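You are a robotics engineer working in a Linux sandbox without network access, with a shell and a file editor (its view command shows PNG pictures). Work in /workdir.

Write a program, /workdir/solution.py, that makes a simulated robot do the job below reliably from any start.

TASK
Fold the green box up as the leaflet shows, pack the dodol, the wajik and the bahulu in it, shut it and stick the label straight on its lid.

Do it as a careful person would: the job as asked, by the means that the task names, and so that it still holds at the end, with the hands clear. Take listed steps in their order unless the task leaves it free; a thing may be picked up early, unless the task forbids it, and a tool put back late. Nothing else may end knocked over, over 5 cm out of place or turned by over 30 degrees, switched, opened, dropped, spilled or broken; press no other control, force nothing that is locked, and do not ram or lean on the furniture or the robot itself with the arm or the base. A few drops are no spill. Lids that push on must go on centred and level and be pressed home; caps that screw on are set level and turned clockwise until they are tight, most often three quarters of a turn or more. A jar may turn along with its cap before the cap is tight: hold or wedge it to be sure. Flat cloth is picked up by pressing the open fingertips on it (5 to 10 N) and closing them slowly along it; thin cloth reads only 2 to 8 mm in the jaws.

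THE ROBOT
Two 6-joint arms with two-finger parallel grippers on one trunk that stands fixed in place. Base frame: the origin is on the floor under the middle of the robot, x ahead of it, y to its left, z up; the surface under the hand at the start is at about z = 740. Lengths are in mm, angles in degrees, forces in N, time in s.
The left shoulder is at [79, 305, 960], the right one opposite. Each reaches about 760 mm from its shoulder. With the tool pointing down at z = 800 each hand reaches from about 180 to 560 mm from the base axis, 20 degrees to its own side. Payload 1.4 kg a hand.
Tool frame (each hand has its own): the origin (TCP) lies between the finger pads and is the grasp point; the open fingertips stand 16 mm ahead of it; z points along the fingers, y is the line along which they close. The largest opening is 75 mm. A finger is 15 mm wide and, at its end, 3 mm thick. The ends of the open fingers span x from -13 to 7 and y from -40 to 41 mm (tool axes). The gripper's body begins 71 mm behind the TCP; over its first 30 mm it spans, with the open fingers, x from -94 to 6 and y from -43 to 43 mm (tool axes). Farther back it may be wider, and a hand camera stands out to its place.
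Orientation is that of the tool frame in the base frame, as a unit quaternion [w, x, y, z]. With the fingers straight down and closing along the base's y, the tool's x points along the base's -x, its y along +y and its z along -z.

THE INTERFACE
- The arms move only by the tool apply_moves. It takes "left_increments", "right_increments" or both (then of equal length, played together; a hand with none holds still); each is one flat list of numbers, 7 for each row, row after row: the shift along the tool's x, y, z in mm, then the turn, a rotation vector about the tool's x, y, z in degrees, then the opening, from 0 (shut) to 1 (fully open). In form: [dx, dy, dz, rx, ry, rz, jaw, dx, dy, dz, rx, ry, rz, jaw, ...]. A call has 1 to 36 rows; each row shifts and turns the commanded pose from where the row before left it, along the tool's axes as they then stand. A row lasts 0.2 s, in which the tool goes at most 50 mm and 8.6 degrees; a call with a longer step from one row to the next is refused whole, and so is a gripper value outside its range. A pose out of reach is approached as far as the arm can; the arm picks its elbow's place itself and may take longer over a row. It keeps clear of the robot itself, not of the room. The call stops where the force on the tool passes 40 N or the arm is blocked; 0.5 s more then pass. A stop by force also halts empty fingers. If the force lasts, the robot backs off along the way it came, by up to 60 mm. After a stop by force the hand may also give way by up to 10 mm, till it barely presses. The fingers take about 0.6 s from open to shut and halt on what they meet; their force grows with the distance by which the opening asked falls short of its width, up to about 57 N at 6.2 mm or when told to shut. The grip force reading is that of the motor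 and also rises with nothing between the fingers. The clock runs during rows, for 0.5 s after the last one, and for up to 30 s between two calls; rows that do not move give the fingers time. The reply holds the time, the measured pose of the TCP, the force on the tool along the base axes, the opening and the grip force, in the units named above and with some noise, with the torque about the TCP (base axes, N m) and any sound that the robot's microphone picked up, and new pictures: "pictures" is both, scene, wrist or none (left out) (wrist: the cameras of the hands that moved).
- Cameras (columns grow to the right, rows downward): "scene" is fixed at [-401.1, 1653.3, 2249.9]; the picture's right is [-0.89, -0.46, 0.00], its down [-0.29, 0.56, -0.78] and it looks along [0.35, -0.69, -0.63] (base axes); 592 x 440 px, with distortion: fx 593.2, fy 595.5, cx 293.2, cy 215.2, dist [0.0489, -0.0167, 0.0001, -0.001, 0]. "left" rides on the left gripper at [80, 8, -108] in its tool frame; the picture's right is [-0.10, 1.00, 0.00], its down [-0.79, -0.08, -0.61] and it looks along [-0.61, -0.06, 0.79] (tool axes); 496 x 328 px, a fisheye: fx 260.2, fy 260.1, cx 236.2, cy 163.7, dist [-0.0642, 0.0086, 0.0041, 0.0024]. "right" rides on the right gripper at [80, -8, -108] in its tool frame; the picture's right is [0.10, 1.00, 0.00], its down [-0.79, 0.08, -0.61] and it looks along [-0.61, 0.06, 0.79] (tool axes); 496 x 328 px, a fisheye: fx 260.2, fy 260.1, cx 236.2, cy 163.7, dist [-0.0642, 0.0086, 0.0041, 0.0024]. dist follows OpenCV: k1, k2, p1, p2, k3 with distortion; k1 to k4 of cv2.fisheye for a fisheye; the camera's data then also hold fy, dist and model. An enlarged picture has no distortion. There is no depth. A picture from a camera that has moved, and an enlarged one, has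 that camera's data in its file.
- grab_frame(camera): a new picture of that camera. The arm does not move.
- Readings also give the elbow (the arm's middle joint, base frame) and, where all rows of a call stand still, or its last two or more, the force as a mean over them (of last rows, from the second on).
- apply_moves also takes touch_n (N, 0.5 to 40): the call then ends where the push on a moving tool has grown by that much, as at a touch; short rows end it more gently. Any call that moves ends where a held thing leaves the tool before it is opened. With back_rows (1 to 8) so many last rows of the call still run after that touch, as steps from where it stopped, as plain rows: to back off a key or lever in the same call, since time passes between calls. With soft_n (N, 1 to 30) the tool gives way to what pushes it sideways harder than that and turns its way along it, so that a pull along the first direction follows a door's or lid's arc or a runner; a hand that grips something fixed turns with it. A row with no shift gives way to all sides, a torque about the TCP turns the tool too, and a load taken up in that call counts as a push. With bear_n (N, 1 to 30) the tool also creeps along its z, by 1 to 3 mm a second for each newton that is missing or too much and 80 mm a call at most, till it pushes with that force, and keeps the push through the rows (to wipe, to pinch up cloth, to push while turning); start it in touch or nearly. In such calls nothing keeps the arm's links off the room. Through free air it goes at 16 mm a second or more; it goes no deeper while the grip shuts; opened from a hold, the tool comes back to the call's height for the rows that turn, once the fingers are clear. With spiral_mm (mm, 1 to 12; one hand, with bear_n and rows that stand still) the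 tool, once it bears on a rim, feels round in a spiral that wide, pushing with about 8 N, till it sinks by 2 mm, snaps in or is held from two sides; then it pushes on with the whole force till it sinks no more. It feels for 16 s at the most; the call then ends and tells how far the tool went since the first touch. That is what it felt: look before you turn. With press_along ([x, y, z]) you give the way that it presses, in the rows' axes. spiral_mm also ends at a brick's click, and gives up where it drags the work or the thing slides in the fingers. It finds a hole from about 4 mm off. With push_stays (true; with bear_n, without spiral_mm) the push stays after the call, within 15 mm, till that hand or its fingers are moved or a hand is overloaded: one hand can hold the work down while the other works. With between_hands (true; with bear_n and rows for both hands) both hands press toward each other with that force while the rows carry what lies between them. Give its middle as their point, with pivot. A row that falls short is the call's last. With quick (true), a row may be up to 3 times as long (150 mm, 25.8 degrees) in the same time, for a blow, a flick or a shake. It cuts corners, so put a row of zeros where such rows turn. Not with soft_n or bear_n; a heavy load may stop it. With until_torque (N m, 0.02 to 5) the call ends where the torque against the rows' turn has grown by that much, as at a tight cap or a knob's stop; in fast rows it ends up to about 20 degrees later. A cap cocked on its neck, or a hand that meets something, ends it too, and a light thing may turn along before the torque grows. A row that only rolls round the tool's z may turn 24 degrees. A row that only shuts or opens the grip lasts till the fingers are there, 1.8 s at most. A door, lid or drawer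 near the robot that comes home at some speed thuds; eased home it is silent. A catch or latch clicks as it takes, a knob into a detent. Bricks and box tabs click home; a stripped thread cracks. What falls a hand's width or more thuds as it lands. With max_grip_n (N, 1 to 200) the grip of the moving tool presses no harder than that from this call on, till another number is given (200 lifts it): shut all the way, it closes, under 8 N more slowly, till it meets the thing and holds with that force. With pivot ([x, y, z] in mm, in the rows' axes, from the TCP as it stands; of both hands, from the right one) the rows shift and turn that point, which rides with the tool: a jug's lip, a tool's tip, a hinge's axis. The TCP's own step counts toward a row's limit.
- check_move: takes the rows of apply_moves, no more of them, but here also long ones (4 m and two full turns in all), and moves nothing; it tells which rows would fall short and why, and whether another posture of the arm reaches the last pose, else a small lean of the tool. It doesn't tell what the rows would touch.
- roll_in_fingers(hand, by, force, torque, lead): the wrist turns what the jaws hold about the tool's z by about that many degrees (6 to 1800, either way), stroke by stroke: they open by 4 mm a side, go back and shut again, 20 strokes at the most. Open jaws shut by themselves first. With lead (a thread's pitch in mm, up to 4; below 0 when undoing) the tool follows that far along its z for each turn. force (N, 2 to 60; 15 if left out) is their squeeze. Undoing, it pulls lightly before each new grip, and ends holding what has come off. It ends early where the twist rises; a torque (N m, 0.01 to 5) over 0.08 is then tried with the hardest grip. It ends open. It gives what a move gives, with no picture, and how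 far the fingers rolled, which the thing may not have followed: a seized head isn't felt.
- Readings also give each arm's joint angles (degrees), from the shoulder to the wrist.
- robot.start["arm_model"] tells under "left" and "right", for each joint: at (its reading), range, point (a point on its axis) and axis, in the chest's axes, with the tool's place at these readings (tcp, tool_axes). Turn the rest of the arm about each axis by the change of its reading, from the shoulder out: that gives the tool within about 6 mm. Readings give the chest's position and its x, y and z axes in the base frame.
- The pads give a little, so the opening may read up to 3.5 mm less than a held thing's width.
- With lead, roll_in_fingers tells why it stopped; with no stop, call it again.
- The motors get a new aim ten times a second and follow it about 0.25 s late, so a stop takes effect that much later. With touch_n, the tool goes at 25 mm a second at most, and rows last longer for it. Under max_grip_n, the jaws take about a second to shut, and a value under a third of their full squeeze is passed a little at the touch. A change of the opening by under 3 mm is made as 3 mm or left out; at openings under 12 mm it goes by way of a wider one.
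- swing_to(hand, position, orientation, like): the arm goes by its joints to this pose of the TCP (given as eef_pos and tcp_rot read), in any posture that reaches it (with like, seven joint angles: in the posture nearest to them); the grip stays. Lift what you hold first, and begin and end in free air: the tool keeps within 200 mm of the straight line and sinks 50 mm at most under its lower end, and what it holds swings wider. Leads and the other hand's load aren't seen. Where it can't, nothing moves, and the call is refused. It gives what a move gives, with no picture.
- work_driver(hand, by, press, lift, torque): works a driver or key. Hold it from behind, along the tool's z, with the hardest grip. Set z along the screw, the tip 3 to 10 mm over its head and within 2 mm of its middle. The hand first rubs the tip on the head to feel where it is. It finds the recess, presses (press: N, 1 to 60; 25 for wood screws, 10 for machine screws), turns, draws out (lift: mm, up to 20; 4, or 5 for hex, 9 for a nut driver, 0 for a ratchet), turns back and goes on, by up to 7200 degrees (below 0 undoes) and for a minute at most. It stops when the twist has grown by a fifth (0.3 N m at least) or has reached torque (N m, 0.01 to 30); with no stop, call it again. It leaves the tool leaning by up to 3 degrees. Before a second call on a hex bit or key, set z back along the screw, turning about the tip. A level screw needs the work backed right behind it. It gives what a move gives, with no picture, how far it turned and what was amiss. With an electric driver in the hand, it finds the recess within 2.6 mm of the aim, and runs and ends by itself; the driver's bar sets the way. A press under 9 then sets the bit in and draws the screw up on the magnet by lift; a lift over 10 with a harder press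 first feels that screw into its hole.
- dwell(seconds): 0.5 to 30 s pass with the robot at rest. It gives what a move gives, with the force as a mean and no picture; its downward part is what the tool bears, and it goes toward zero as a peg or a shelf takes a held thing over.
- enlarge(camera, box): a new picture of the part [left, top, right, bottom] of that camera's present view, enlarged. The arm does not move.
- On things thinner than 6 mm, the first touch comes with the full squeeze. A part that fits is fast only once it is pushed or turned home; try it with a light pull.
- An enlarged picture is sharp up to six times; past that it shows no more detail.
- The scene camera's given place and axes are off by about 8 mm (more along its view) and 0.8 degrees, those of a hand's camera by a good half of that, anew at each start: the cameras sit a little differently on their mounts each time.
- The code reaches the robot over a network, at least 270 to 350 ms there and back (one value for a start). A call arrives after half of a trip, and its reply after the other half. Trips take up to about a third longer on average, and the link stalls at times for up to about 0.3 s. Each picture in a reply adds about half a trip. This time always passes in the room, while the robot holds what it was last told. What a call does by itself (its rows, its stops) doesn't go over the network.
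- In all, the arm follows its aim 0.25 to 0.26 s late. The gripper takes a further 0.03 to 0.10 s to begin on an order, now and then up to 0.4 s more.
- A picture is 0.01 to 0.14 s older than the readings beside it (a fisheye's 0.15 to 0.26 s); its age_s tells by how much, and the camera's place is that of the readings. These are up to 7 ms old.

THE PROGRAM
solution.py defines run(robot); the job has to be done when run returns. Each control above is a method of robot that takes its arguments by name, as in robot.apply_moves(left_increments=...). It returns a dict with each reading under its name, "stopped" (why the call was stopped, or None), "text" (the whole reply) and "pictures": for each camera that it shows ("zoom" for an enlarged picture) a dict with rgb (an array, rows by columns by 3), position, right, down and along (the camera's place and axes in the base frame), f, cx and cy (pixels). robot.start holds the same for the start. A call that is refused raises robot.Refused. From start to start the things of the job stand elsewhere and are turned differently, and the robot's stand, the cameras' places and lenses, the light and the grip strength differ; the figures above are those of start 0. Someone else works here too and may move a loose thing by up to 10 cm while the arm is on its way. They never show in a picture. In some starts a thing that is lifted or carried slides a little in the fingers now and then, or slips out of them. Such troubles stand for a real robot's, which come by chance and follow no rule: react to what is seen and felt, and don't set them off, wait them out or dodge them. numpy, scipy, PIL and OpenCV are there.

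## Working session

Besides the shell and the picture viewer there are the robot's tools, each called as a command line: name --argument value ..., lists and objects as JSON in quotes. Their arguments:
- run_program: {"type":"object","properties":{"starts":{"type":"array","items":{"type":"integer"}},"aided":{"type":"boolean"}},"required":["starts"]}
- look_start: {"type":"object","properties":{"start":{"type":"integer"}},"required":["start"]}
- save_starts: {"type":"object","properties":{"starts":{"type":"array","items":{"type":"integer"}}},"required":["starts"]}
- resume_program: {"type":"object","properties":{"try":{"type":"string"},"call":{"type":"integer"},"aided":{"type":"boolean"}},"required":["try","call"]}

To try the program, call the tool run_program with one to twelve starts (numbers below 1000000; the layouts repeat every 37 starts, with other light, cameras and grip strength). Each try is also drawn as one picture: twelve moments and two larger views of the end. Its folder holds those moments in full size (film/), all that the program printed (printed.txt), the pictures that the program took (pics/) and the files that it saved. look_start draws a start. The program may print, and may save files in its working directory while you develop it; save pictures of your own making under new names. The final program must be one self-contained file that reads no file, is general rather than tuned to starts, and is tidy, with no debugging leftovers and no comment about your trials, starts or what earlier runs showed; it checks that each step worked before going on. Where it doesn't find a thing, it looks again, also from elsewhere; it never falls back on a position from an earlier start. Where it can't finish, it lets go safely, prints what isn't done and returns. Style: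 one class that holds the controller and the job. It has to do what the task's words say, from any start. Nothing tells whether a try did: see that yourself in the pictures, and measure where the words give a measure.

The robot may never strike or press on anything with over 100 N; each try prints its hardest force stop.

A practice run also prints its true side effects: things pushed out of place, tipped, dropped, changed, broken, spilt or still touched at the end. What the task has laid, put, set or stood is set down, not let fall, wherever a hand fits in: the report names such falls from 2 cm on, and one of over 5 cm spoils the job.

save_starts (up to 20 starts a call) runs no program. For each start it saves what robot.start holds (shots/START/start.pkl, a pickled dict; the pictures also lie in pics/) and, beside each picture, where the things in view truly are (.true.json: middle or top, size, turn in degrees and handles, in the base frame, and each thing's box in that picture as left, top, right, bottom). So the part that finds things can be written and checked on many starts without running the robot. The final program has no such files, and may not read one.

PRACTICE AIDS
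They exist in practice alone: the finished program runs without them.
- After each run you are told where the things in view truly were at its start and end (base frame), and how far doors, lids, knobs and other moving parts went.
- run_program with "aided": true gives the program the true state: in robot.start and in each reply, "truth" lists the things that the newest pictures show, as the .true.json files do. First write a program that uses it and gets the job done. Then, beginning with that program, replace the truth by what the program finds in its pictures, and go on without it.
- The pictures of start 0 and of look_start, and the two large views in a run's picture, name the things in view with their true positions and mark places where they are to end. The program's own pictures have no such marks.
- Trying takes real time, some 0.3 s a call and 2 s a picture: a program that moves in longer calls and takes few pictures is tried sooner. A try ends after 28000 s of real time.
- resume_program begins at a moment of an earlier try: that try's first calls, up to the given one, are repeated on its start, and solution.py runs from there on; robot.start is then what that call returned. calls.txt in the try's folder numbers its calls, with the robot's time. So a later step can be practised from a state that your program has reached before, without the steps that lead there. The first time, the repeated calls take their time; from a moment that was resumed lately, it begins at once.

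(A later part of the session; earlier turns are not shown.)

```bash
cd /workdir; ./tl.sh 040_start12 '=== roll' 42 230 | sed -E 's/\| [lr] tip[^B]*B/B/2'
```

```text
=== roll left by right t=808.4 cost -69 along [3. 6.9 -6.5] box [455.5 -2.2 32.7] 
 look right [235] hits 110 0.89 misfit 1 place [456. -1.9 32.7]
[238] over t=828.3 | r tip[-83.5 28.6 60.1] err[-0.5 -3.4 -1.5] F[-1. -0.5 0.8] w62.2 g0 | l tip[145.2 0.2 1.6] err[-5.5 -2.1 -0.8] F[-0.6 -1.5 19. ] w0.0 g38 B456,-11,741,31,0 lwt=8.4 rfe=75.7 riw=24.2
[240] down t=832.6 | r tip[-82.4 29.8 33.4] err[-4.1 -2.3 5.4] F[0. -0.1 3.2] w41.6 g2 | l tip[146.4 1.1 2. ] err[-4.3 -1.2 -0.3] F[-1.5 1.1 18.9] w0.0 g38 B456,-11,741,31,0 liw=123.3 lwt=16.3 rfe=75.7 riw=24.2
[242] squeeze t=835.9 | r tip[-87.9 28.1 34.4] err[6.3 0.6 14.6] F[-1.1 0.5 6.3] w25.8 g45 | l tip[145.3 0. 1.7] err[-5.4 -2.2 -0.7] F[-0.5 -0.3 18.6] w0.0 g38 B456,-11,741,31,0 liw=117.6 lwt=35.2 rfe=75.7 riw=24.2
[244] f-3 t=840.1 | r tip[-92.9 30.4 28.6] err[1.3 2.8 13.9] F[-1.1 -4.4 16.4] w15.8 g49 | l tip[145.4 -0. 1.7] err[-5.3 -2.3 -0.6] F[0.3 1.4 16.5] w0.0 g38 B456,-11,741,31,0 liw=123.2 lwt=45.0 rfe=75.7 riw=24.2
[245] f-3 t=843.5 | r tip[-96.6 30.3 25.3] err[-2.5 2.8 10.5] F[-2.1 -1.5 11.7] w8.4 g55 | l tip[145.2 0. 1.7] err[-5.5 -2.3 -0.7] F[-0.3 -0.1 17.9] w0.0 g38 B456,-11,741,31,0 liw=125.1 lwt=53.7 rfe=75.7 riw=24.2
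[246] f-6 t=846.1 | r tip[-92.9 30. 23.7] err[1.3 2.4 8.9] F[-1. -1.5 10.8] w16.8 g27 | l tip[145.1 -0.1 1.7] err[-5.6 -2.3 -0.6] F[-0.7 0.6 18.4] w0.0 g38 B456,-11,741,31,0 liw=118.8 lwt=49.8 rfe=75.6 riw=24.2
[247] f-27 t=848.2 | r tip[-97.3 29.6 19.5] err[-3.2 2.1 4.7] F[-0.7 -8.7 27.5] w16.2 g22 | l tip[145.2 0.1 1.6] err[-5.5 -2.2 -0.7] F[0. 0.8 17.3] w0.0 g38 B456,-11,741,31,0 liw=117.8 lwt=51.7 rfe=75.6 riw=24.2
 STOPPED stopped (right hand): the force on the tool passed its limit at 40 N (the readings are from after the stop); the commanded pose is now the measured one
[248] wait10 t=857.1 | r tip[-92. 32.6 26.8] err[2.2 5.1 12. ] F[3.1 -0.3 -0.1] w17.4 g41 B455,-10,742,31,0 liw=120.6 lwt=47.8 rfe=75.6 riw=24.2
 STOPPED stopped in row 1 (right hand): the held thing left the tool; the commanded pose is now the measured one
 STOPPED stopped in row 3 (right hand): the force on the tool passed its limit at 42 N (the readings are from after the stop); the commanded pose is now the measured one
 STOPPED stopped in row 5 (right hand): the force on the tool passed its limit at 40 N (the readings are from after the stop); the commanded pose is now the measured one
[252] wait6 t=869.4 | r tip[-91.8 35.7 24.2] err[0.9 -1.5 -1.6] F[0.7 -1.1 3.5] w16.2 g20 B456,-7,741,31,0 liw=122.2 lwt=47.0 rfe=75.6 riw=24.0 rwt=1.2
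 STOPPED stopped in row 5 (right hand): the force on the tool passed its limit at 40 N (the readings are from after the stop); the commanded pose is now the measured one
[254] f-27 t=874.7 | r tip[-90.3 33.8 19.2] err[3.9 6.3 4.4] F[-0.8 -6.5 26.1] w19.6 g55 | l tip[147.3 -1. 2.6] err[-0.4 3.9 -5. ] F[-0.5 -1.7 15. ] w0.0 g38 B458,-5,741,31,0 liw=119.2 lwt=46.0 rfe=75.6 riw=23.9 rwt=0.9
[255] wait6 t=881.6 | r tip[-88.6 34.7 19.4] err[5.6 7.1 4.7] F[-6.1 -6.5 29.6] w24.5 g54 B458,-5,741,31,0 liw=118.3 lwt=41.5 rfe=75.6 riw=23.9 rwt=0.9
[256] f-13 t=885.5 | r tip[-88. 35.9 22.2] err[6.2 8.3 7.4] F[-1.9 -2.4 18.7] w17.4 g38 | l tip[147.4 -1. 2.7] err[-0.4 3.9 -5. ] F[0. -0.9 15. ] w0.0 g38 B458,-5,741,31,0 liw=124.0 lwt=43.9 rfe=75.6 riw=23.9 rwt=0.9
[257] f-6 t=888.0 | r tip[-88.9 36.1 21.4] err[5.3 8.6 6.6] F[-0.3 -1. 10. ] w16.2 g18 | l tip[147.3 -1. 2.7] err[-0.5 3.9 -4.9] F[-0. -1.2 15.9] w0.0 g38 B458,-5,741,31,0 liw=122.1 lwt=47.5 rfe=75.6 riw=23.9 rwt=0.9
[258] f-27 t=890.0 | r tip[-91.4 35. 17.4] err[2.8 7.5 2.6] F[0.5 -7.5 26.4] w19.7 g55 | l tip[147.4 -1. 2.7] err[-0.4 3.9 -5. ] F[-1.4 -0.7 15.8] w0.0 g38 B458,-5,741,31,0 liw=120.0 lwt=45.5 rfe=75.6 riw=23.9 rwt=0.9
[259] wait3 t=893.9 | r tip[-89.2 35.5 17.7] err[5. 8. 3.] F[-0.9 -7. 27.5] w24.4 g55 B458,-5,741,31,0 liw=118.3 lwt=41.8 rfe=75.6 riw=23.9 rwt=0.9
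[260] f-9 t=897.8 | r tip[-91.1 36.6 20.5] err[3.1 9.1 5.8] F[0.2 -0.8 11.6] w11.6 g24 | l tip[147.4 -1. 2.8] err[-0.4 3.9 -4.9] F[-0.3 -0.9 15.7] w0.0 g38 B458,-5,741,31,0 liw=124.0 lwt=51.1 rfe=75.6 riw=23.9 rwt=0.9
[261] f-6 t=900.2 | r tip[-89.5 36.1 20.5] err[4.7 8.6 5.7] F[0.6 1.3 9.5] w16.0 g15 | l tip[147.2 -0.9 2.8] err[-0.6 4. -4.9] F[0.3 -0.5 14.6] w0.0 g38 B458,-5,741,31,0 liw=121.8 lwt=48.4 rfe=75.6 riw=23.9 rwt=0.9
[262] f-27 t=902.2 | r tip[-91.4 35.6 16.2] err[2.8 8.1 1.5] F[-4.3 -7.2 30.7] w19.6 g55 | l tip[147.4 -0.9 2.7] err[-0.3 4. -5. ] F[-1.2 -1.9 14.5] w0.0 g38 B458,-5,741,31,0 liw=120.2 lwt=45.7 rfe=75.6 riw=23.9 rwt=0.9
[263] wait3 t=906.1 | r tip[-89.3 35.9 17.1] err[4.9 8.4 2.3] F[-6. -6.7 32.1] w23.9 g55 B458,-5,741,31,0 liw=118.5 lwt=42.4 rfe=75.6 riw=23.9 rwt=0.9
[264] f-16 t=909.8 | r tip[-87.4 36.2 21.8] err[6.8 8.6 7. ] F[1.7 -1.7 15.9] w19.6 g49 | l tip[147.3 -0.9 2.7] err[-0.5 4. -4.9] F[-0.9 -1.3 17.2] w0.0 g38 B458,-5,741,31,0 liw=120.1 lwt=45.5 rfe=75.6 riw=23.9 rwt=0.9
[265] f-6 t=911.7 | r tip[-88.5 35.7 21. ] err[5.7 8.2 6.2] F[0.9 1.7 5.5] w17.2 g28 | l tip[147.2 -0.9 2.8] err[-0.5 4. -4.8] F[-0.2 -1.9 16. ] w0.0 g38 B458,-5,741,31,0 liw=120.0 lwt=48.6 rfe=75.6 riw=23.9 rwt=0.9
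 STOPPED stopped in row 3 (right hand): the force on the tool passed its limit at 40 N (the readings are from after the stop); the commanded pose is now the measured one
[267] wait3 t=917.6 | r tip[-87.9 38.6 22.2] err[0. -0.6 -0.3] F[0.9 -1. 3.4] w16.1 g21 B459,-4,741,32,0 liw=122.2 lwt=47.4 rfe=75.6 riw=23.9 rwt=0.8
[268] f-13 t=922.0 | r tip[-90.3 36.7 21.1] err[3.9 9.2 6.3] F[2.1 0.3 7.8] w11.8 g26 | l tip[146.3 -1.5 2.6] err[-1.8 3.8 -4.7] F[-0.5 0.4 16.3] w0.0 g38 B459,-4,741,32,0 liw=124.4 lwt=50.3 rfe=75.6 riw=23.9 rwt=0.8
[269] f-6 t=924.4 | r tip[-88.8 35.5 20.5] err[5.4 7.9 5.7] F[0.9 0.7 5.8] w16.1 g15 | l tip[146.2 -1.3 2.6] err[-2. 4.1 -4.7] F[0.8 -0.9 15. ] w0.0 g39 B459,-4,741,32,0 liw=122.0 lwt=47.9 rfe=75.6 riw=23.9 rwt=0.8
[270] f-27 t=926.4 | r tip[-89.6 35.4 20.3] err[4.6 7.8 5.5] F[1.7 -5. 25.5] w18.8 g39 | l tip[146.4 -1.3 2.6] err[-1.8 4.1 -4.8] F[-0.4 -0.2 16.2] w0.0 g39 B459,-4,741,32,0 liw=123.0 lwt=43.6 rfe=75.6 riw=23.9 rwt=0.8
[271] wait10 t=937.3 | r tip[-87.1 36.5 21.2] err[7. 9. 6.5] F[2.9 -6.4 24.1] w24.1 g55 B459,-4,741,32,0 liw=118.4 lwt=42.1 rfe=75.6 riw=23.9 rwt=0.8
[272] f-37 t=938.5 | r tip[-87.8 36.1 17.9] err[6.4 8.6 3.2] F[-6.3 -10.2 34.7] w25.9 g55 | l tip[146.8 -1. 2.4] err[-1.4 4.4 -5. ] F[0.1 -1.9 14.3] w0.0 g38 B459,-4,741,32,0 liw=116.4 lwt=42.0 rfe=75.6 riw=23.9 rwt=0.8
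[273] f-27 t=940.0 | r tip[-86.5 36.5 21.6] err[7.7 8.9 6.9] F[-3.7 -5.1 25. ] w26.0 g55 | l tip[146.7 -1.1 2.5] err[-1.5 4.3 -4.9] F[-0.9 -0.7 16.4] w0.0 g38 B459,-4,741,32,0 liw=114.3 lwt=44.1 rfe=75.6 riw=23.9 rwt=0.8
[274] wait6 t=946.9 | r tip[-85.8 36.7 21.8] err[8.4 9.1 7. ] F[-3.8 -5.2 26. ] w26.5 g55 B459,-4,741,32,0 liw=113.5 lwt=44.6 rfe=75.6 riw=23.9 rwt=0.8
[275] f-37 t=948.0 | r tip[-87.3 36.1 18.1] err[6.9 8.5 3.3] F[-3.6 -8.9 34.1] w26.5 g55 | l tip[146.8 -1. 2.5] err[-1.4 4.4 -4.9] F[-0.8 -2.6 14.1] w0.0 g38 B459,-4,741,32,0 liw=113.5 lwt=44.5 rfe=75.6 riw=23.9 rwt=0.8
[276] f-27 t=949.5 | r tip[-85.5 36.5 22.3] err[8.7 9. 7.5] F[-2.5 -5.5 25.2] w26.6 g56 | l tip[146.7 -1.1 2.5] err[-1.5 4.3 -4.9] F[-0.5 -1.1 15. ] w0.0 g38 B459,-4,741,32,0 liw=113.4 lwt=44.4 rfe=75.6 riw=23.9 rwt=0.8
[277] wait6 t=956.4 | r tip[-85.8 36.8 22. ] err[8.4 9.3 7.3] F[-4.1 -5.6 25.1] w26.9 g55 B459,-4,741,32,0 liw=113.4 lwt=44.2 rfe=75.6 riw=23.9 rwt=0.8
[278] f-9 t=960.7 | r tip[-91.1 37.1 21. ] err[3.1 9.5 6.3] F[2.5 1. 8.2] w11.3 g22 | l tip[146.6 -1. 2.6] err[-1.5 4.3 -4.8] F[-0.9 -0.5 16.3] w0.0 g38 B459,-4,741,32,0 liw=123.9 lwt=51.4 rfe=75.6 riw=23.9 rwt=0.8
[279] f-6 t=963.1 | r tip[-89.8 36.3 21.3] err[4.4 8.7 6.5] F[0.3 1.5 6. ] w14.6 g17 | l tip[146.5 -0.9 2.6] err[-1.7 4.5 -4.7] F[-0.6 -0.6 14.4] w0.0 g38 B459,-4,741,32,0 liw=122.4 lwt=49.2 rfe=75.6 riw=23.9 rwt=0.8
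```

```bash
cd /workdir; f(){ awk "/$2/{f=1} f" runs/$1/out.txt | grep -E '^\[|TABS|STOPPED|SOUND' | head -$3 | python3 -c "
import sys,re
o=[]
for l in sys.stdin:
    m=re.match(r'\[\d+\] (\S+) t=\S+ \| . tip\[(.*?)\] err\[(.*?)\] F\[(.*?)\] w(\S+) g(\S+)',l)
    if not m: o.append('STOP' if 'STOPPED' in l and 'force' in l else '~' if 'STOPPED' in l else l.strip()[:22]); continue
    g=lambda k:(re.search(' '+k+r'=(\S+)',l) or [0,'-'])[1]
    S='$4'; e=[round(float(v)) for v in m[3].split()]; F=[round(float(v)) for v in m[4].split()]
    o.append(f'{m[1]} e{e[0]},{e[1]},{e[2]} F{F[0]},{F[2]} w{m[5]} g{m[6]} {g(S+\"ow\")}/{g(S+\"wt\")}/{g(S+\"iw\")}')
print(' | '.join(o))"; }; echo 26; f 040_start26 '=== roll left' 44 l; echo; echo 10; f 040_start10 '=== roll left' 36 l; echo; echo 6; f 040_start6 '=== roll left' 30 l; echo; echo 25;  f 040_start25 '=== roll left' 20 l; echo; echo 17;  f 040_start17 '=== roll left' 18 l; echo; echo 17r;  f 040_start17 '=== roll right' 14 r
```

```text
26
over e0,-2,-2 F-1,2 w61.9 g0 89.9/9.0/86.5 | down e-5,0,3 F2,5 w41.2 g1 90.2/16.8/125.1 | squeeze e3,5,11 F0,7 w21.0 g46 90.3/36.7/123.1 | f-3 e1,9,14 F0,15 w17.6 g40 90.3/42.2/123.2 | f-3 e-1,10,13 F-1,13 w12.4 g41 90.5/48.4/124.4 | f-3 e0,10,11 F-1,7 w11.4 g32 90.5/50.8/123.9 | f-3 e-2,10,9 F-1,6 w8.4 g48 90.5/55.1/124.0 | f-6 e0,10,8 F-1,4 w16.5 g13 90.3/46.8/122.6 | f-27 e2,9,3 F-1,23 w17.1 g22 90.2/46.7/122.4 | wait10 e0,9,2 F-1,24 w13.0 g2 90.0/61.3/114.4 | ~ | ~ | ~ | wait6 e0,-2,-1 F0,1 w13.0 g1 90.0/59.7/116.0 | ~ | ~ | wait6 e0,-3,-3 F0,1 w13.0 g1 90.0/59.9/115.7 | f-13 e-3,8,3 F-2,7 w8.4 g41 90.4/61.2/118.4 | f-6 e-2,6,3 F0,5 w14.5 g1 90.0/60.8/113.5 | ~ | wait3 e0,-3,-2 F0,1 w14.5 g1 89.9/59.2/114.9 | f-9 e-4,5,2 F-1,4 w9.2 g6 90.4/61.3/118.3 | ~ | wait6 e0,-2,-2 F0,1 w9.2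 g6 90.4/61.3/118.3 | ~ | f-27 e-3,5,1 F0,20 w9.2 g6 90.2/63.5/116.2 | wait5 e-3,5,1 F0,21 w9.2 g6 90.1/64.9/114.9 | ~ | f-27 e-4,5,1 F0,19 w9.2 g6 90.1/65.6/114.3 | wait3 e-4,5,1 F0,19 w9.2 g6 90.1/66.0/113.9 | f-6 e-2,6,2 F0,4 w14.2 g1 89.6/68.1/106.9 | ~ | wait3 e1,-3,-2 F-1,0 w14.2 g1 89.8/63.6/111.2 | f-16 e-4,4,1 F-1,10 w9.4 g4 90.2/66.3/113.6 | ~ | wait6 e0,-3,-2 F0,1 w9.3 g4 90.2/65.8/114.1 | ~ | f-27 e-4,6,1 F-2,18 w9.3 g4 90.2/67.8/112.1 | wait5 e-4,6,0 F-2,18 w9.3 g4 90.1/69.0/111.0 | ~ | ~ | wait3 e0,-2,-2 F0,0 w9.3 g4 90.0/68.7/111.3 | f-6 e-4,4,3 F-1,4 w14.5 g1 90.0/64.3/110.7 | ~

10
over e0,-1,-4 F-1,2 w61.9 g0 85.3/7.4/93.0 | down e-7,0,1 F1,4 w41.3 g1 90.4/18.7/126.9 | squeeze e0,5,8 F0,6 w12.9 g40 90.4/47.7/124.2 | f-3 e-1,7,9 F0,11 w8.4 g54 90.5/54.5/124.3 | f-6 e2,6,8 F0,8 w16.8 g13 90.3/45.7/122.8 | f-27 e6,6,1 F-1,22 w17.1 g16 90.2/46.4/122.4 | wait10 e4,6,0 F2,23 w14.3 g1 90.1/55.6/117.8 | ~ | ~ | f-27 e2,9,-1 F-1,17 w14.3 g1 90.2/58.9/115.4 | wait6 e2,8,-1 F0,16 w14.3 g1 89.8/63.8/110.8 | ~ | ~ | wait6 e0,-2,-1 F0,1 w14.3 g1 89.9/60.6/114.0 | f-13 e-3,8,2 F-3,6 w9.4 g3 90.4/62.0/117.7 | ~ | wait6 e1,-3,-2 F-1,0 w9.4 g3 90.3/62.1/117.6 | ~ | ~ | wait5 e1,-3,-2 F-1,0 w9.4 g2 90.2/63.3/116.4 | ~ | ~ | wait3 e1,-3,-2 F-1,-1 w9.4 g3 90.2/64.3/115.5 | f-6 e-4,5,2 F-2,6 w14.7 g2 90.4/61.7/112.6 | ~ | wait3 e0,-2,-1 F0,2 w14.7 g1 89.9/59.6/114.9 | f-9 e-4,5,1 F-2,3 w9.4 g5 90.4/61.0/118.6 | ~ | wait6 e2,-3,-3 F-1,0 w9.1 g4 90.3/61.8/117.9 | ~ | ~ | wait5 e2,-3,-3 F0,1 w9.4 g4 90.3/63.7/116.0 | ~ | f-27 e-3,7,0 F-3,15 w9.4 g4 90.3/64.2/115.6 | wait3 e-4,7,0 F-1,16 w9.4 g5 90.3/64.3/115.5 | f-6 e-5,7,2 F-1,4 w14.7 g1 89.8/64.3/110.5

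6
over e-1,-1,-2 F-1,2 w62.1 g0 84.8/9.3/91.7 | down e6,1,18 F-3,16 w45.3 g21 94.7/2.0/116.5 | squeeze e6,10,22 F-5,14 w19.2 g45 90.3/31.5/124.2 | f-3 e6,12,17 F-3,21 w18.1 g41 90.4/39.3/123.8 | f-3 e5,12,14 F-2,14 w15.4 g37 90.4/44.3/123.9 | f-3 e3,12,11 F-2,11 w11.8 g31 90.4/50.1/124.0 | f-3 e2,12,9 F1,9 w8.7 g41 90.5/55.1/123.7 | f-6 e5,12,9 F0,7 w16.2 g8 90.3/47.4/122.3 | f-27 e3,8,1 F3,20 w16.2 g8 90.3/48.4/122.2 | wait10 e2,8,0 F6,21 w14.5 g0 90.1/54.7/118.4 | ~ | f-37 e3,8,-5 F7,28 w14.2 g0 90.0/56.8/117.1 | f-27 e3,8,-2 F4,24 w14.3 g0 89.9/58.5/115.4 | wait6 e4,9,-1 F5,22 w14.3 g0 89.8/61.8/112.2 | f-37 e3,7,-5 F7,27 w14.1 g0 89.8/62.6/111.7 | f-27 e4,8,-2 F2,24 w14.4 g0 89.7/63.3/111.0 | wait6 e4,8,-1 F5,21 w14.3 g0 89.6/69.3/105.5 | f-13 e3,10,1 F0,15 w10.7 g8 90.0/69.3/108.9 | f-6 e6,11,3 F3,8 w14.7 g0 89.5/70.0/104.4 | f-27 e3,8,-2 F4,23 w14.4 g0 89.5/70.8/104.0 | wait3 e3,8,-2 F4,24 w14.4 g0 89.5/70.9/103.9 | f-9 e4,10,1 F-2,12 w10.8 g10 90.2/69.0/109.0 | f-6 e6,10,2 F1,9 w14.8 g0 89.5/70.4/103.9 | f-27 e3,8,-2 F4,21 w14.5 g0 89.5/71.0/103.5 | wait3 e3,8,-2 F5,22 w14.6 g0 89.5/71.1/103.4 | f-16 e4,9,0 F1,18 w12.1 g15 90.2/69.1/107.0 | f-6 e6,10,2 F2,9 w14.8 g0 89.6/70.0/106.2 | f-27 e3,8,-2 F4,22 w14.6 g0 89.5/70.4/105.7 | wait3 e3,8,-2 F3,24 w14.6 g0 89.5/70.5/105.5 | f-13 e5,9,1 F0,15 w11.3 g9 90.3/68.9/108.4

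25
over e-2,1,0 F-2,2 w62.1 g0 90.0/9.8/83.0 | down e-4,3,6 F1,4 w41.5 g1 90.1/18.2/124.3 | squeeze e7,4,14 F2,8 w17.9 g48 90.4/37.8/124.5 | f-3 e6,7,18 F-2,15 w18.4 g39 90.0/42.6/119.6 | f-3 e3,7,14 F0,12 w11.1 g41 90.5/50.9/124.1 | f-3 e2,7,12 F0,8 w10.2 g37 90.5/52.7/124.2 | f-3 e2,6,9 F2,9 w9.2 g40 90.5/54.9/123.9 | f-6 e4,6,7 F2,8 w15.2 g10 90.3/47.8/122.7 | f-27 e3,10,1 F0,25 w16.0 g14 90.2/47.9/122.3 | wait10 e2,10,0 F3,24 w15.0 g9 90.0/55.6/117.0 | f-37 e1,12,-4 F6,31 w15.0 g8 89.9/57.1/115.8 | ~ | f-27 e-2,16,-5 F2,29 w14.3 g1 89.8/63.2/111.2 | wait6 e-2,15,-5 F3,27 w14.4 g2 89.5/71.1/103.4 | f-37 e-1,17,-6 F4,35 w14.5 g3 89.5/71.2/103.3 | f-27 e-2,15,-5 F2,27 w14.4 g2 89.5/71.2/103.3 | wait6 e-2,15,-5 F2,27 w14.3 g2 89.5/71.2/103.3 | f-13 e0,11,0 F2,17 w8.7 g45 89.9/69.1/111.0 | f-6 e-3,10,0 F0,11 w14.8 g1 90.1/70.8/109.3 | f-27 e-4,15,-5 F3,28 w15.0 g1 90.1/75.8/104.2

17
over e0,0,-4 F-1,2 w62.1 g0 77.5/7.8/98.4 | down e2,2,18 F-2,12 w42.9 g10 93.6/2.7/119.3 | squeeze e2,7,13 F-2,7 w15.7 g38 90.4/43.2/123.8 | f-3 e-1,8,9 F-2,11 w8.6 g44 90.5/55.2/123.7 | f-6 e2,8,8 F-2,7 w15.7 g15 90.3/47.1/122.8 | ~ | f-27 e1,6,-2 F1,25 w15.4 g11 90.3/48.6/122.4 | wait10 e1,6,-2 F5,24 w13.5 g0 90.1/55.8/118.2 | ~ | f-37 e3,7,-6 F4,35 w13.2 g0 90.0/60.4/114.8 | f-27 e3,7,-5 F2,26 w13.2 g0 89.8/62.8/112.4 | wait6 e3,7,-6 F2,25 w13.2 g0 89.6/70.3/105.2 | f-37 e3,6,-6 F6,32 w13.2 g0 89.5/70.4/105.1 | f-27 e4,7,-3 F4,26 w13.2 g0 89.5/70.4/105.1 | wait6 e4,7,-3 F5,26 w13.2 g0 89.6/70.4/105.1 | f-13 e6,8,1 F2,16 w10.0 g3 89.9/69.3/109.6 | f-27 e2,7,-4 F3,26 w10.0 g3 89.9/69.3/109.5 | wait6 e2,7,-4 F3,27 w10.0 g3 89.9/69.4/109.5

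17r
over e1,0,-1 F2,2 w62.1 g1 90.0/9.9/85.1 | down e13,1,-4 F0,1 w41.3 g0 90.4/12.9/139.5 | squeeze e4,3,2 F-1,1 w8.4 g55 90.5/56.5/122.9 | f-6 e2,2,2 F1,9 w14.3 g1 90.4/50.9/122.7 | f-27 e6,1,-6 F-3,27 w14.3 g0 90.0/58.2/115.9 | wait10 e6,2,-6 F-1,27 w14.3 g0 89.6/70.5/104.6 | f-37 e6,0,-8 F-3,32 w14.3 g0 89.6/70.6/104.5 | f-27 e6,1,-5 F2,26 w14.6 g1 89.6/70.6/104.5 | wait6 e6,1,-5 F1,27 w14.6 g2 89.6/70.6/104.5 | ~ | f-27 e3,1,-3 F-2,26 w14.3 g0 89.6/70.5/104.7 | wait6 e3,1,-3 F-3,26 w14.3 g0 89.6/70.5/104.5 | f-13 e2,2,0 F-1,14 w8.6 g45 89.9/72.0/108.2 | f-6 e0,2,0 F0,6 w14.6 g0 90.0/69.6/105.7
```

```bash
cd /workdir; wc -l src/*.py ex/x2.py ex/dev.py ex/res.py; cat mk.sh; cat ex/x2.py; cat ex/res.py
```

```text
   157 src/00_head.py
   121 src/01_const.py
   254 src/10_arm.py
   168 src/15_room.py
   448 src/20_vision.py
   171 src/25_things.py
   289 src/30_plan.py
   472 src/40_fold.py
   436 src/50_pack.py
    61 src/60_work.py
     4 src/99_run.py
    86 ex/x2.py
    60 ex/dev.py
    15 ex/res.py
  2742 total
#!/bin/bash
# mk.sh [experiment]: builds solution.py
cd /workdir
if [ -z "$1" ]; then cat src/*.py > solution.py; elif [ $1 = x2 ]; then cat src/[0-8]*.py ex/dev.py ex/x2.py ex/res.py > solution.py; else cat src/[0-8]*.py ex/dev.py ex/x2.py ex/res.py ex/$1.py > solution.py; fi
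python3 -m pyflakes solution.py 2>/dev/null; python3 -c "import ast;ast.parse(open('solution.py').read())"
import glob
def _begin(s, job):
    c = vars(s).setdefault('count', {}); key = job.step.title
    if key.split()[0] in ('roll', 'raise', 'shut', 'lift', 'bend', 'push'): c[key] = c.get(key, 0) + (1 if key[:4] in 'roll shut' else .4)
    g = job.step.goals[job.index, 0]
    say(f"=== {job.step.title} by {job.hand} t={s.reply['t']} cost {job.cost:.0f} along {g[:3, 2] * 10} box {s.box_places[-1]}", 'to %s' % np.r_[job.way[-1, :2, 3], heading(job.way[-1])] if hasattr(job, 'way') else ''); Packer.begin(s, job)
def _play(s, job, phase, **o):
    Packer.play(s, job, phase, **o); phase = phase if isinstance(phase, str) else 'f%.0f' % phase[0]['force'][2]; s.state(phase, job.hand, *([job.holder.hand] if job.holding else []))
    if re.search(SNAP, job.step.title + ':' + phase): zoom(s, s.where(job.hand)[:3, 3], job.step.title + ':' + phase)
def zoom(s, point, tag='', half=46):
    if SIM(s): return
    c = s.robot.start['pictures']['scene']; u, v = np.clip(project(c, carry(inv(camera_pose(c)), point)), 50, (540, 390))
    r = s.robot.enlarge(camera='scene', box=[int(u - half), int(v - half * .75), int(u + half), int(v + half * .75)])
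    im = cv2.resize(r['pictures']['zoom']['rgb'][..., ::-1], (400, 300), interpolation=cv2.INTER_AREA); cv2.putText(im, f'{s.robot.n} {tag}', (4, 14), 0, .45, (0, 255, 255), 1); cv2.imwrite(f'z{s.robot.n:04d}.png', im)
Dev.begin, Dev.play = _begin, _play
SNAP = '^(roll|raise|bend|peel|lay|shut).*:(over|down|squeeze|leave|on|off|home|press|away)'
def _recover(s, e): say('SNAG', e); Packer.recover(s, e)
Dev.recover = _recover
def print(*a): pass
def SIM(p): return 'err' in vars(p.robot.r)
def _fit_mount(p, view):
    if not SIM(p): return Packer.fit_mount(p, view)
    h = view.hand; a = p.arms[h]
    a.mean[12:18] = a.learnt[12:18] = p.robot.r.err[h][12:18] + p.random.normal(0, 1, 6) * np.repeat((.08, .5), 3); a.weight[12:18, 12:18] = np.diag(np.repeat((.1, .6), 3) ** -2.)
Dev.fit_mount = _fit_mount
def true_pose_of(p, name, z=TABLE):
    t = p.robot.truth[name]; return vars(p).get('offset', np.eye(4)) @ planar(*t['centre'][:2], t['yaw'], z)
def report_things(p):
    for name, (far, place) in [*p.things.items(), *((k, (0, p.box @ v)) for k, v in p.packed.items())]:
        key = {'feeder': 'label feeder'}.get(name, name)
        if key in p.robot.truth:
            d = inv(true_pose_of(p, key)) @ place; say(f'   thing {name} far {far:.0f} at {place[:2, 3]} {heading(place):.0f} off {d[:2, 3]} {wrap(2 * heading(d)) / 2:.1f}')
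def start_up(p):
    p.get_bearings(); t = p.robot.truth['green box']; p.offset = p.box @ inv(planar(*t['centre'][:2], t['yaw']))
    say('edge', p.table_edge, 'offset', p.offset[:2, 3], heading(p.offset), 't', p.reply['t']); report_things(p)
def checkpoint(p, k):
    if SIM(p):
        v, p.views = p.views, []; log = p.robot.r.__dict__.pop('log', None)
        pickle.dump((p.__dict__ | dict(robot=None), p.robot.r, p.robot.n), open(f'ck{k}.pkl', 'wb')); p.views = v; p.robot.r.log = log
    else: pickle.dump((p.__dict__ | dict(robot=None, views=[]), p.robot.start, p.robot.truth, p.robot.n), open(f'ck{k}_call{p.robot.n}.pkl', 'wb')); p.dump()
def true_place(s):
    M = true_pose_of(s, 'green box'); return np.r_[M[:2, 3], heading(M)]
def TN(n): return 'green box ' + {'front': 'front wall', 'back': 'back wall', 'tuck': 'tuck flap'}.get(n, n.replace('inner', 'inner wall').replace('outer', 'outer wall').replace('top', 'wall top').replace('wing', 'lid wing'))
def _inspect(s, h, after, *more):
    s.robot.lately = set(); ok = Packer.inspect(s, h, after, *more); off = wrap(s.box_places[-1] - true_place(s))
    fresh = [n for n in list(s.panels)[1:] if TN(n) in s.robot.lately]
    bad = {n: (round(s.angles[n]), round(s.now(n))) for n in fresh if 'top' not in n and abs(s.flap_angle(n) - s.now(n) - (s.now(n.replace('inner', 'top')) if 'inner' in n else 0)) > 9 + 5 * ('wing' in n or 'ear' in n)}
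    if norm(off * (1, 1, 3)) > 12 and 'green box' in s.robot.lately: bad['place'] = off
    if bad or not ok: say('   INSPECT', ok, bad)
    if bad and CHEAT:
        s.angles.update({n: s.now(n) for n in fresh}); s.unsure = dict.fromkeys(s.unsure, 2.)
        if 'place' in bad: s.box_places.append(true_place(s)); s.adjust(); s.touched = True; s.look(h)
    return ok
CHEAT = False
def _anchor(s, h):
    a = s.read_pose(h); t = s.reply['t']; Packer.anchor(s, h); say('   ANCHOR', h, s.arms[h].adrift, six(inv(a) @ s.read_pose(h)), s.reply['t'] - t)
Dev.anchor = _anchor
Dev.inspect = _inspect
def _persist(s, lack, one_try, tries):
    def f():
        s.k = vars(s).get('k', 0) + 1; checkpoint(s, s.k); say(f'steps {s.k} {lack}')
        if s.reply['t'] > LIMIT or s.k > STEPS or max([0, *vars(s).get('count', {}).values()]) > REPEAT: raise Over
        try: return one_try()
        except (Snag, Over): raise
        except Exception: say(traceback.format_exc()); s.errors = vars(s).get('errors', 0) + 1; raise Snag('error') if s.errors < 3 else Over
    Packer.persist(s, lack, f, tries)
Dev.persist = _persist
def stages(p):
    p.persist('fold', p.fold_tray, 75); say('TRAY DONE')
    for name in SWEETS: p.persist(name, lambda: p.pack(name), 12); report_things(p)
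    try: p.persist('shut', p.shut_lid, 9)
    except (Snag, Over) as e:
        say('SHUT FAILED', repr(e)); p.count = {}
        if p.angles['lid'] < 70: raise
    p.persist('label', p.stick_label, 3); p.inspect('left', {'lid': 90}); say('ALL DONE')
def experiment(p, first=0):
    if not first: start_up(p); checkpoint(p, 0)
    try: stages(p)
    except (Over, Snag) as e: say('END', repr(e))
    p.state('end')
LIMIT, STEPS, REPEAT = 2150, 130, 3.3
TUCK_PEAK = 150 if START in (1, 6, 11, 16, 20) else 112
def split(s, job, phase, **o):
    ways = job.step.phases[phase]
    for k, w in enumerate(ways): job.step.phases[f'{phase}{k}'] = [w]; s.play(job, f'{phase}{k}', **o)
def resumed(robot, path):
    state, start, truth, n = pickle.load(open(path, 'rb'))
    p = Dev.__new__(Dev); p.__dict__.update(state); p.robot = Spy(robot); p.robot.start, p.robot.n = start, n; p.robot.truth = {**truth, **p.robot.truth}
    return p
def _press_tabs(s, job):
    s.watch = job.hand
    try: Packer.press_tabs(s, job)
    finally: s.watch = None
    say('TABS', job.step.title, 'clicks', s.clicks, 't', s.reply['t'])
    if not s.clicks: s.count[job.step.title] = s.count.get(job.step.title, 0) + NOCLICK
NOCLICK = 0.5
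def _wait(s, seconds):
    Packer.wait(s, seconds)
    if vars(s).get('watch'): s.state(f'wait{seconds}', s.watch)
Dev.press_tabs, Dev.wait = _press_tabs, _wait
```

```bash
cd /workdir; cat src/01_const.py src/60_work.py src/99_run.py
```

```text
# The blank, lying flat. Each panel: its parent, the way in which it extends from its crease,
# the crease's distance from the middle along that way, and its outline from crease end to crease end.
HALF_CARD = 1.5
FLOOR_X, FLOOR_Y, WALL = 98.3, 54.1, 63.1
EAR = [(95, 57), (143, 58), (147, 62), (147, 100), (122, 114), (95, 115.2)]
MIDDLE_PANELS = {
    "front": ("floor", -Y, 54.1, [(-97, -54.1), (-97, -117.3), (-11, -117.3), (-7.5, -109.5), (0, -106.5),
                                  (7.5, -109.5), (11, -117.3), (97, -117.3), (97, -54.1)]),
    "back": ("floor", Y, 54.1, [(97, 54.1), (97, 117.2), (-97, 117.2), (-97, 54.1)]),
    "lid": ("back", Y, 117.2, [(88, 117.2), (88, 221.8), (-88, 221.8), (-88, 117.2)]),
    "tuck": ("lid", Y, 221.8, [(83.5, 221.8), (83.5, 262), (81, 271), (75, 277), (67, 280), (-67, 280),
                               (-75, 277), (-81, 271), (-83.5, 262), (-83.5, 221.8)]),
}
SIDE_PANELS = {
    "front ear": ("front", 95, [(x, -y) for x, y in EAR[::-1]]),
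    "back ear": ("back", 95, EAR),
    "outer": ("floor", 98.3, [(98.3, -55.5), (161.3, -55.5), (161.3, 55.5), (98.3, 55.5)]),
    "top": ("outer", 161.3, [(161.3, -53.5), (168.1, -53.5), (168.1, 53.5), (161.3, 53.5)]),
    "inner": ("top", 168.1, [(168.1, -51.5), (232, -49), (232, 49), (168.1, 51.5)]),
    "wing": ("lid", 87, [(87, 118), (100, 123), (115, 132), (130, 146), (143.5, 165), (143.5, 197), (87, 216.8)]),
}
SLOT = [(89, 17), (89, 39.5), (94, 39.5), (94, 17), (89, 17)]

# The sweets in the order of packing, with the hues of their wrappers (0 is red, 1 yellow), and the things' sizes.
SWEETS = {"dodol": (0.15, 0.55), "wajik": (0.55, 1.0), "bahulu": (-0.3, 0.15)}
SWEET, FEEDER, LABEL = np.array([46.0, 85, 18]), np.array([118.0, 120, 75]), np.array([60.0, 80])

# The left gripper's outline as its camera sees it when it is open, from the fingertips.
GRIPPER_OUTLINE = [
    [(6.5, -62, -75), (7.4, -61.1, -71.3), (7.4, -55.1, -56.6), (7.1, -47.6, -38), (6.7, -44.4, -28.9),
     (6, -40.2, -1.3), (6, -37.5, -1.3), (-7.3, -37.5, -1.6), (-37.1, -37.5, -44.1), (-48.4, -37.5, -60.8)],
    [(-36.4, 37.5, -47.6), (-8.8, 37.5, -3.4), (6, 37.5, -1.3), (6, 40.2, -1.3), (7.2, 44.4, -29.9),
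     (7.6, 49.8, -44), (7.1, 59.8, -67), (6.4, 60.6, -80.6)],
    [(2.3, -17.9, -88.6), (2.3, -1, -88.6)],
    [(8.4, 3.1, -81.7), (8.5, 21, -81.7)],
]

PALM = np.array([8.4, 0, -81.7])

# For each joint: how far its motor and its gear give (degrees per N m), and its dead band from friction.
SOFTNESS = 1 / np.radians([80, 80, 80, 10, 10, 10])
GIVE = np.array([0.1, 0.03, 0.04, 0.25, 0.55, 0.4])
DEAD_BAND = np.array([0.22, 0.9, 0.62, 0.63, 0.48, 0.5])
# How far the fingertips may be told beyond what they press on before the robot takes the arm for blocked.
LONGEST_LAG, SHOVE_LAG = 128.0, 190.0
# What is learnt about an arm: joint offsets, pose of its base, pose of its camera, give under load.
ARM_MEAN = np.r_[np.zeros(18), 0, 0, -0.1, 0.6, 0.9, 0]
ARM_SPREAD = np.r_[np.full(6, 3.0), 1, 1, 1, 15, 15, 8, 0.4, 0.4, 0.4, 4, 4, 6, 0.01, 0.2, 0.3, 0.5, 0.5, 0.5]
LOOK_NOISE = np.r_[np.full(3, 0.15), np.full(3, 0.7)]
PLATE = (np.array([-150, -600, 801]), np.array([151, 600, 864]))

# A crease: its stiffness (N mm per degree and mm of length), the share of a bend that stays, the bend
# that springs back whole, and the time in which that part sets too while the bend is held.
CREASE, SET_SHARE, YIELD, CREEP = 0.013, 0.6, 15.0, 10.0
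# Flaps that are lifted off the table: their length, and where along the crease they can be taken.
FLAPS = {"front": (63.2, (-72, -45, 45, 72)), "tuck": (58.2, (-48, 0, 48)),
         **{f"{h} inner": (60.0, (0,)) for h in HANDS}, **{f"{h} wing": (56.5, (181 * SIDE[h],)) for h in HANDS}}
HOLD, PINCH_HOLD, LEVER_PRESS, PINCH_PRESS, SWEET_GRIP, TWIST = 15.0, 7.0, 19.0, 3.8, 4.0, 450.0
FLAP_TIME, WALL_TIME, TUCK_PEAK, LID_PRESS = 14, 18, 112, 22.0
# Pressing a rolled wall home: where along it the palm bears, the steady force and the brief one, and the jaws' openings.
RIDGE_SPOT, RIDGE_PRESS, SHOVE, LOOSE, SNUG = -36.0, 27.0, 37.0, 14.5, 9.8
# Grips on a sweet: how far the hand leans along it, and how far from its middle it is taken.
GRIP_LEANS, GRIP_OFFSETS = (0, 14, -14, 24, -24, 31, -31, 42, -42, 55, -55), (0, 8, -8, 15, -15, 26, -26)
# How wide the fingers open between two sweets to make room for the third.
ROOM = 53.0
# How far from the label's middle the fingertips hold it and how far it follows them as they leave; the middle of the shut lid's top.
LABEL_GRIP, LABEL_DRAG, LID = 23.0, 3.0, np.array([0, 1.8, WALL + 2 * HALF_CARD])


class Snag(Exception):
    """A step that did not go as planned."""


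def to(goal=None, **more):
    """A waypoint: goal (pose of the fingertips), force, at (where it acts), jaw, step, rows, angles (of the box)."""
    return dict(more, goal=goal)


def aimed(along, x):
    """The turn of a hand with its fingers along a way and its camera toward x."""
    along = unit(along)
    x = unit(x - along * dot(along, np.asarray(x, float))[..., None])
    return np.stack(np.broadcast_arrays(x, np.cross(along, x), along), -1)


def placed(turn, place, at=(0, 0, 0)):
    """The pose with this turn that puts the hand's point `at` on a place."""
    return pose(turn, place) @ shift(-np.asarray(at, float))


def choices(*lists):
    """All the combinations of some values, as one array for each list."""
    return [v.ravel() for v in np.meshgrid(*(np.asarray(v) for v in lists), indexing="ij")]


def uprights(tilts=(14, 28)):
    """Turns of a hand that points more or less down, and their tilts."""
    tilt, way, roll = choices((0, *tilts), range(0, 360, 45), range(0, 360, 45))
    tilt, way, roll = (v[(tilt > 0) | (way == 0)] for v in (tilt, way, roll))
    return spin(np.c_[cos(way), sin(way), 0 * way], tilt) @ spin(Z, roll) @ spin(Y, 180), tilt


def drag(force):
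    """The level part of a force on the box, less the friction that its downward part makes."""
    level = force * (1, 1, 0)
    return level * np.clip(1 + 0.3 * force[..., 2] / (norm(level) + 0.01), 0, 1)[..., None]


def block(place, size):
    return place, size * (-0.5, -0.5, 0), size * (0.5, 0.5, 1)


def box_distance(points, low, high):
    gap = np.maximum(low - points, points - high)
    return norm(np.maximum(gap, 0)) + np.minimum(gap.max(-1), 0)


class Packer:
    """The controller of the two arms, and the job."""

    # ---------------------------------------------------------------- the job

    def get_bearings(self):
        """Learns the errors of both arms from the flat blank, and finds the table's edge and the things."""
        views = [self.prepare(h, self.robot.start["pictures"][h]) for h in HANDS]
        for view in views:
            self.fit_mount(view)
            self.look(view.hand, view)
        for h in HANDS:
            self.park(OTHER[h])
            views += self.calibrate(h, 9)
            colours = np.vstack([view.rgb[::6, ::6].reshape(-1, 3) for view in views if view.hand == h])
            self.arms[h].white = np.median(colours[colours.min(1) > np.percentile(colours.min(1), 60)], 0)
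        self.table_edge = self.find_table_edge(views)
        self.note_leaflet()
        for view in views:
            self.notice(view)
            if view.hand == "right" and "label" not in self.things:
                self.note_label(view)
        self.seek_label()
        for name in SWEETS:
            if name not in self.things:
                self.seek(name)
        self.note_leaflet()

    def note_leaflet(self):
        """Keeps the arms from the back of the table, where the leaflet stands, except where things are known to lie."""
        back = max(self.table_edge + 460, carry(self.box, self.edges.points)[:, 0].max())
        ys = [place[1, 3] for _, place in self.things.values() if place[0, 3] > back - 110]
        left, right = min([y - 85 for y in ys if y > 0] + [600]), max([y + 85 for y in ys if y < 0] + [-600])
        self.obstacles["leaflet"] = (planar(back, 0, 0) @ pose(spin(Y, 20)), np.array([0, right, 0]), np.array([200, left, 300]))

    def persist(self, lack, one_try, tries):
        """Repeats a stage until it finds that it is done."""
        for _ in range(tries):
            try:
                if one_try():
                    return
            except Snag as snag:
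                self.recover(snag)
                self.inspect("left", {})
        raise Snag(lack)

    def work(self):
        try:
            self.get_bearings()
            self.persist("the box is not folded", self.fold_tray, 75)
            for name in SWEETS:
                self.persist(f"the {name} is not packed", lambda: self.pack(name), 12)
            self.persist("the lid is not shut", self.shut_lid, 20)
            self.persist("the label is not on the lid", self.stick_label, 5)
            self.persist("the lid has not stayed shut", self.shut_lid, 3)
            print("done")
        except Snag as snag:
            print("not done:", snag)
        for h in HANDS:
            with suppress(Snag):
                self.arms[h].load = 0
                self.travel(h, shift(0, 0, 60) @ self.arms[h].goal, OPEN)
                self.park(h)


def run(robot):
    Packer(robot).work()
```

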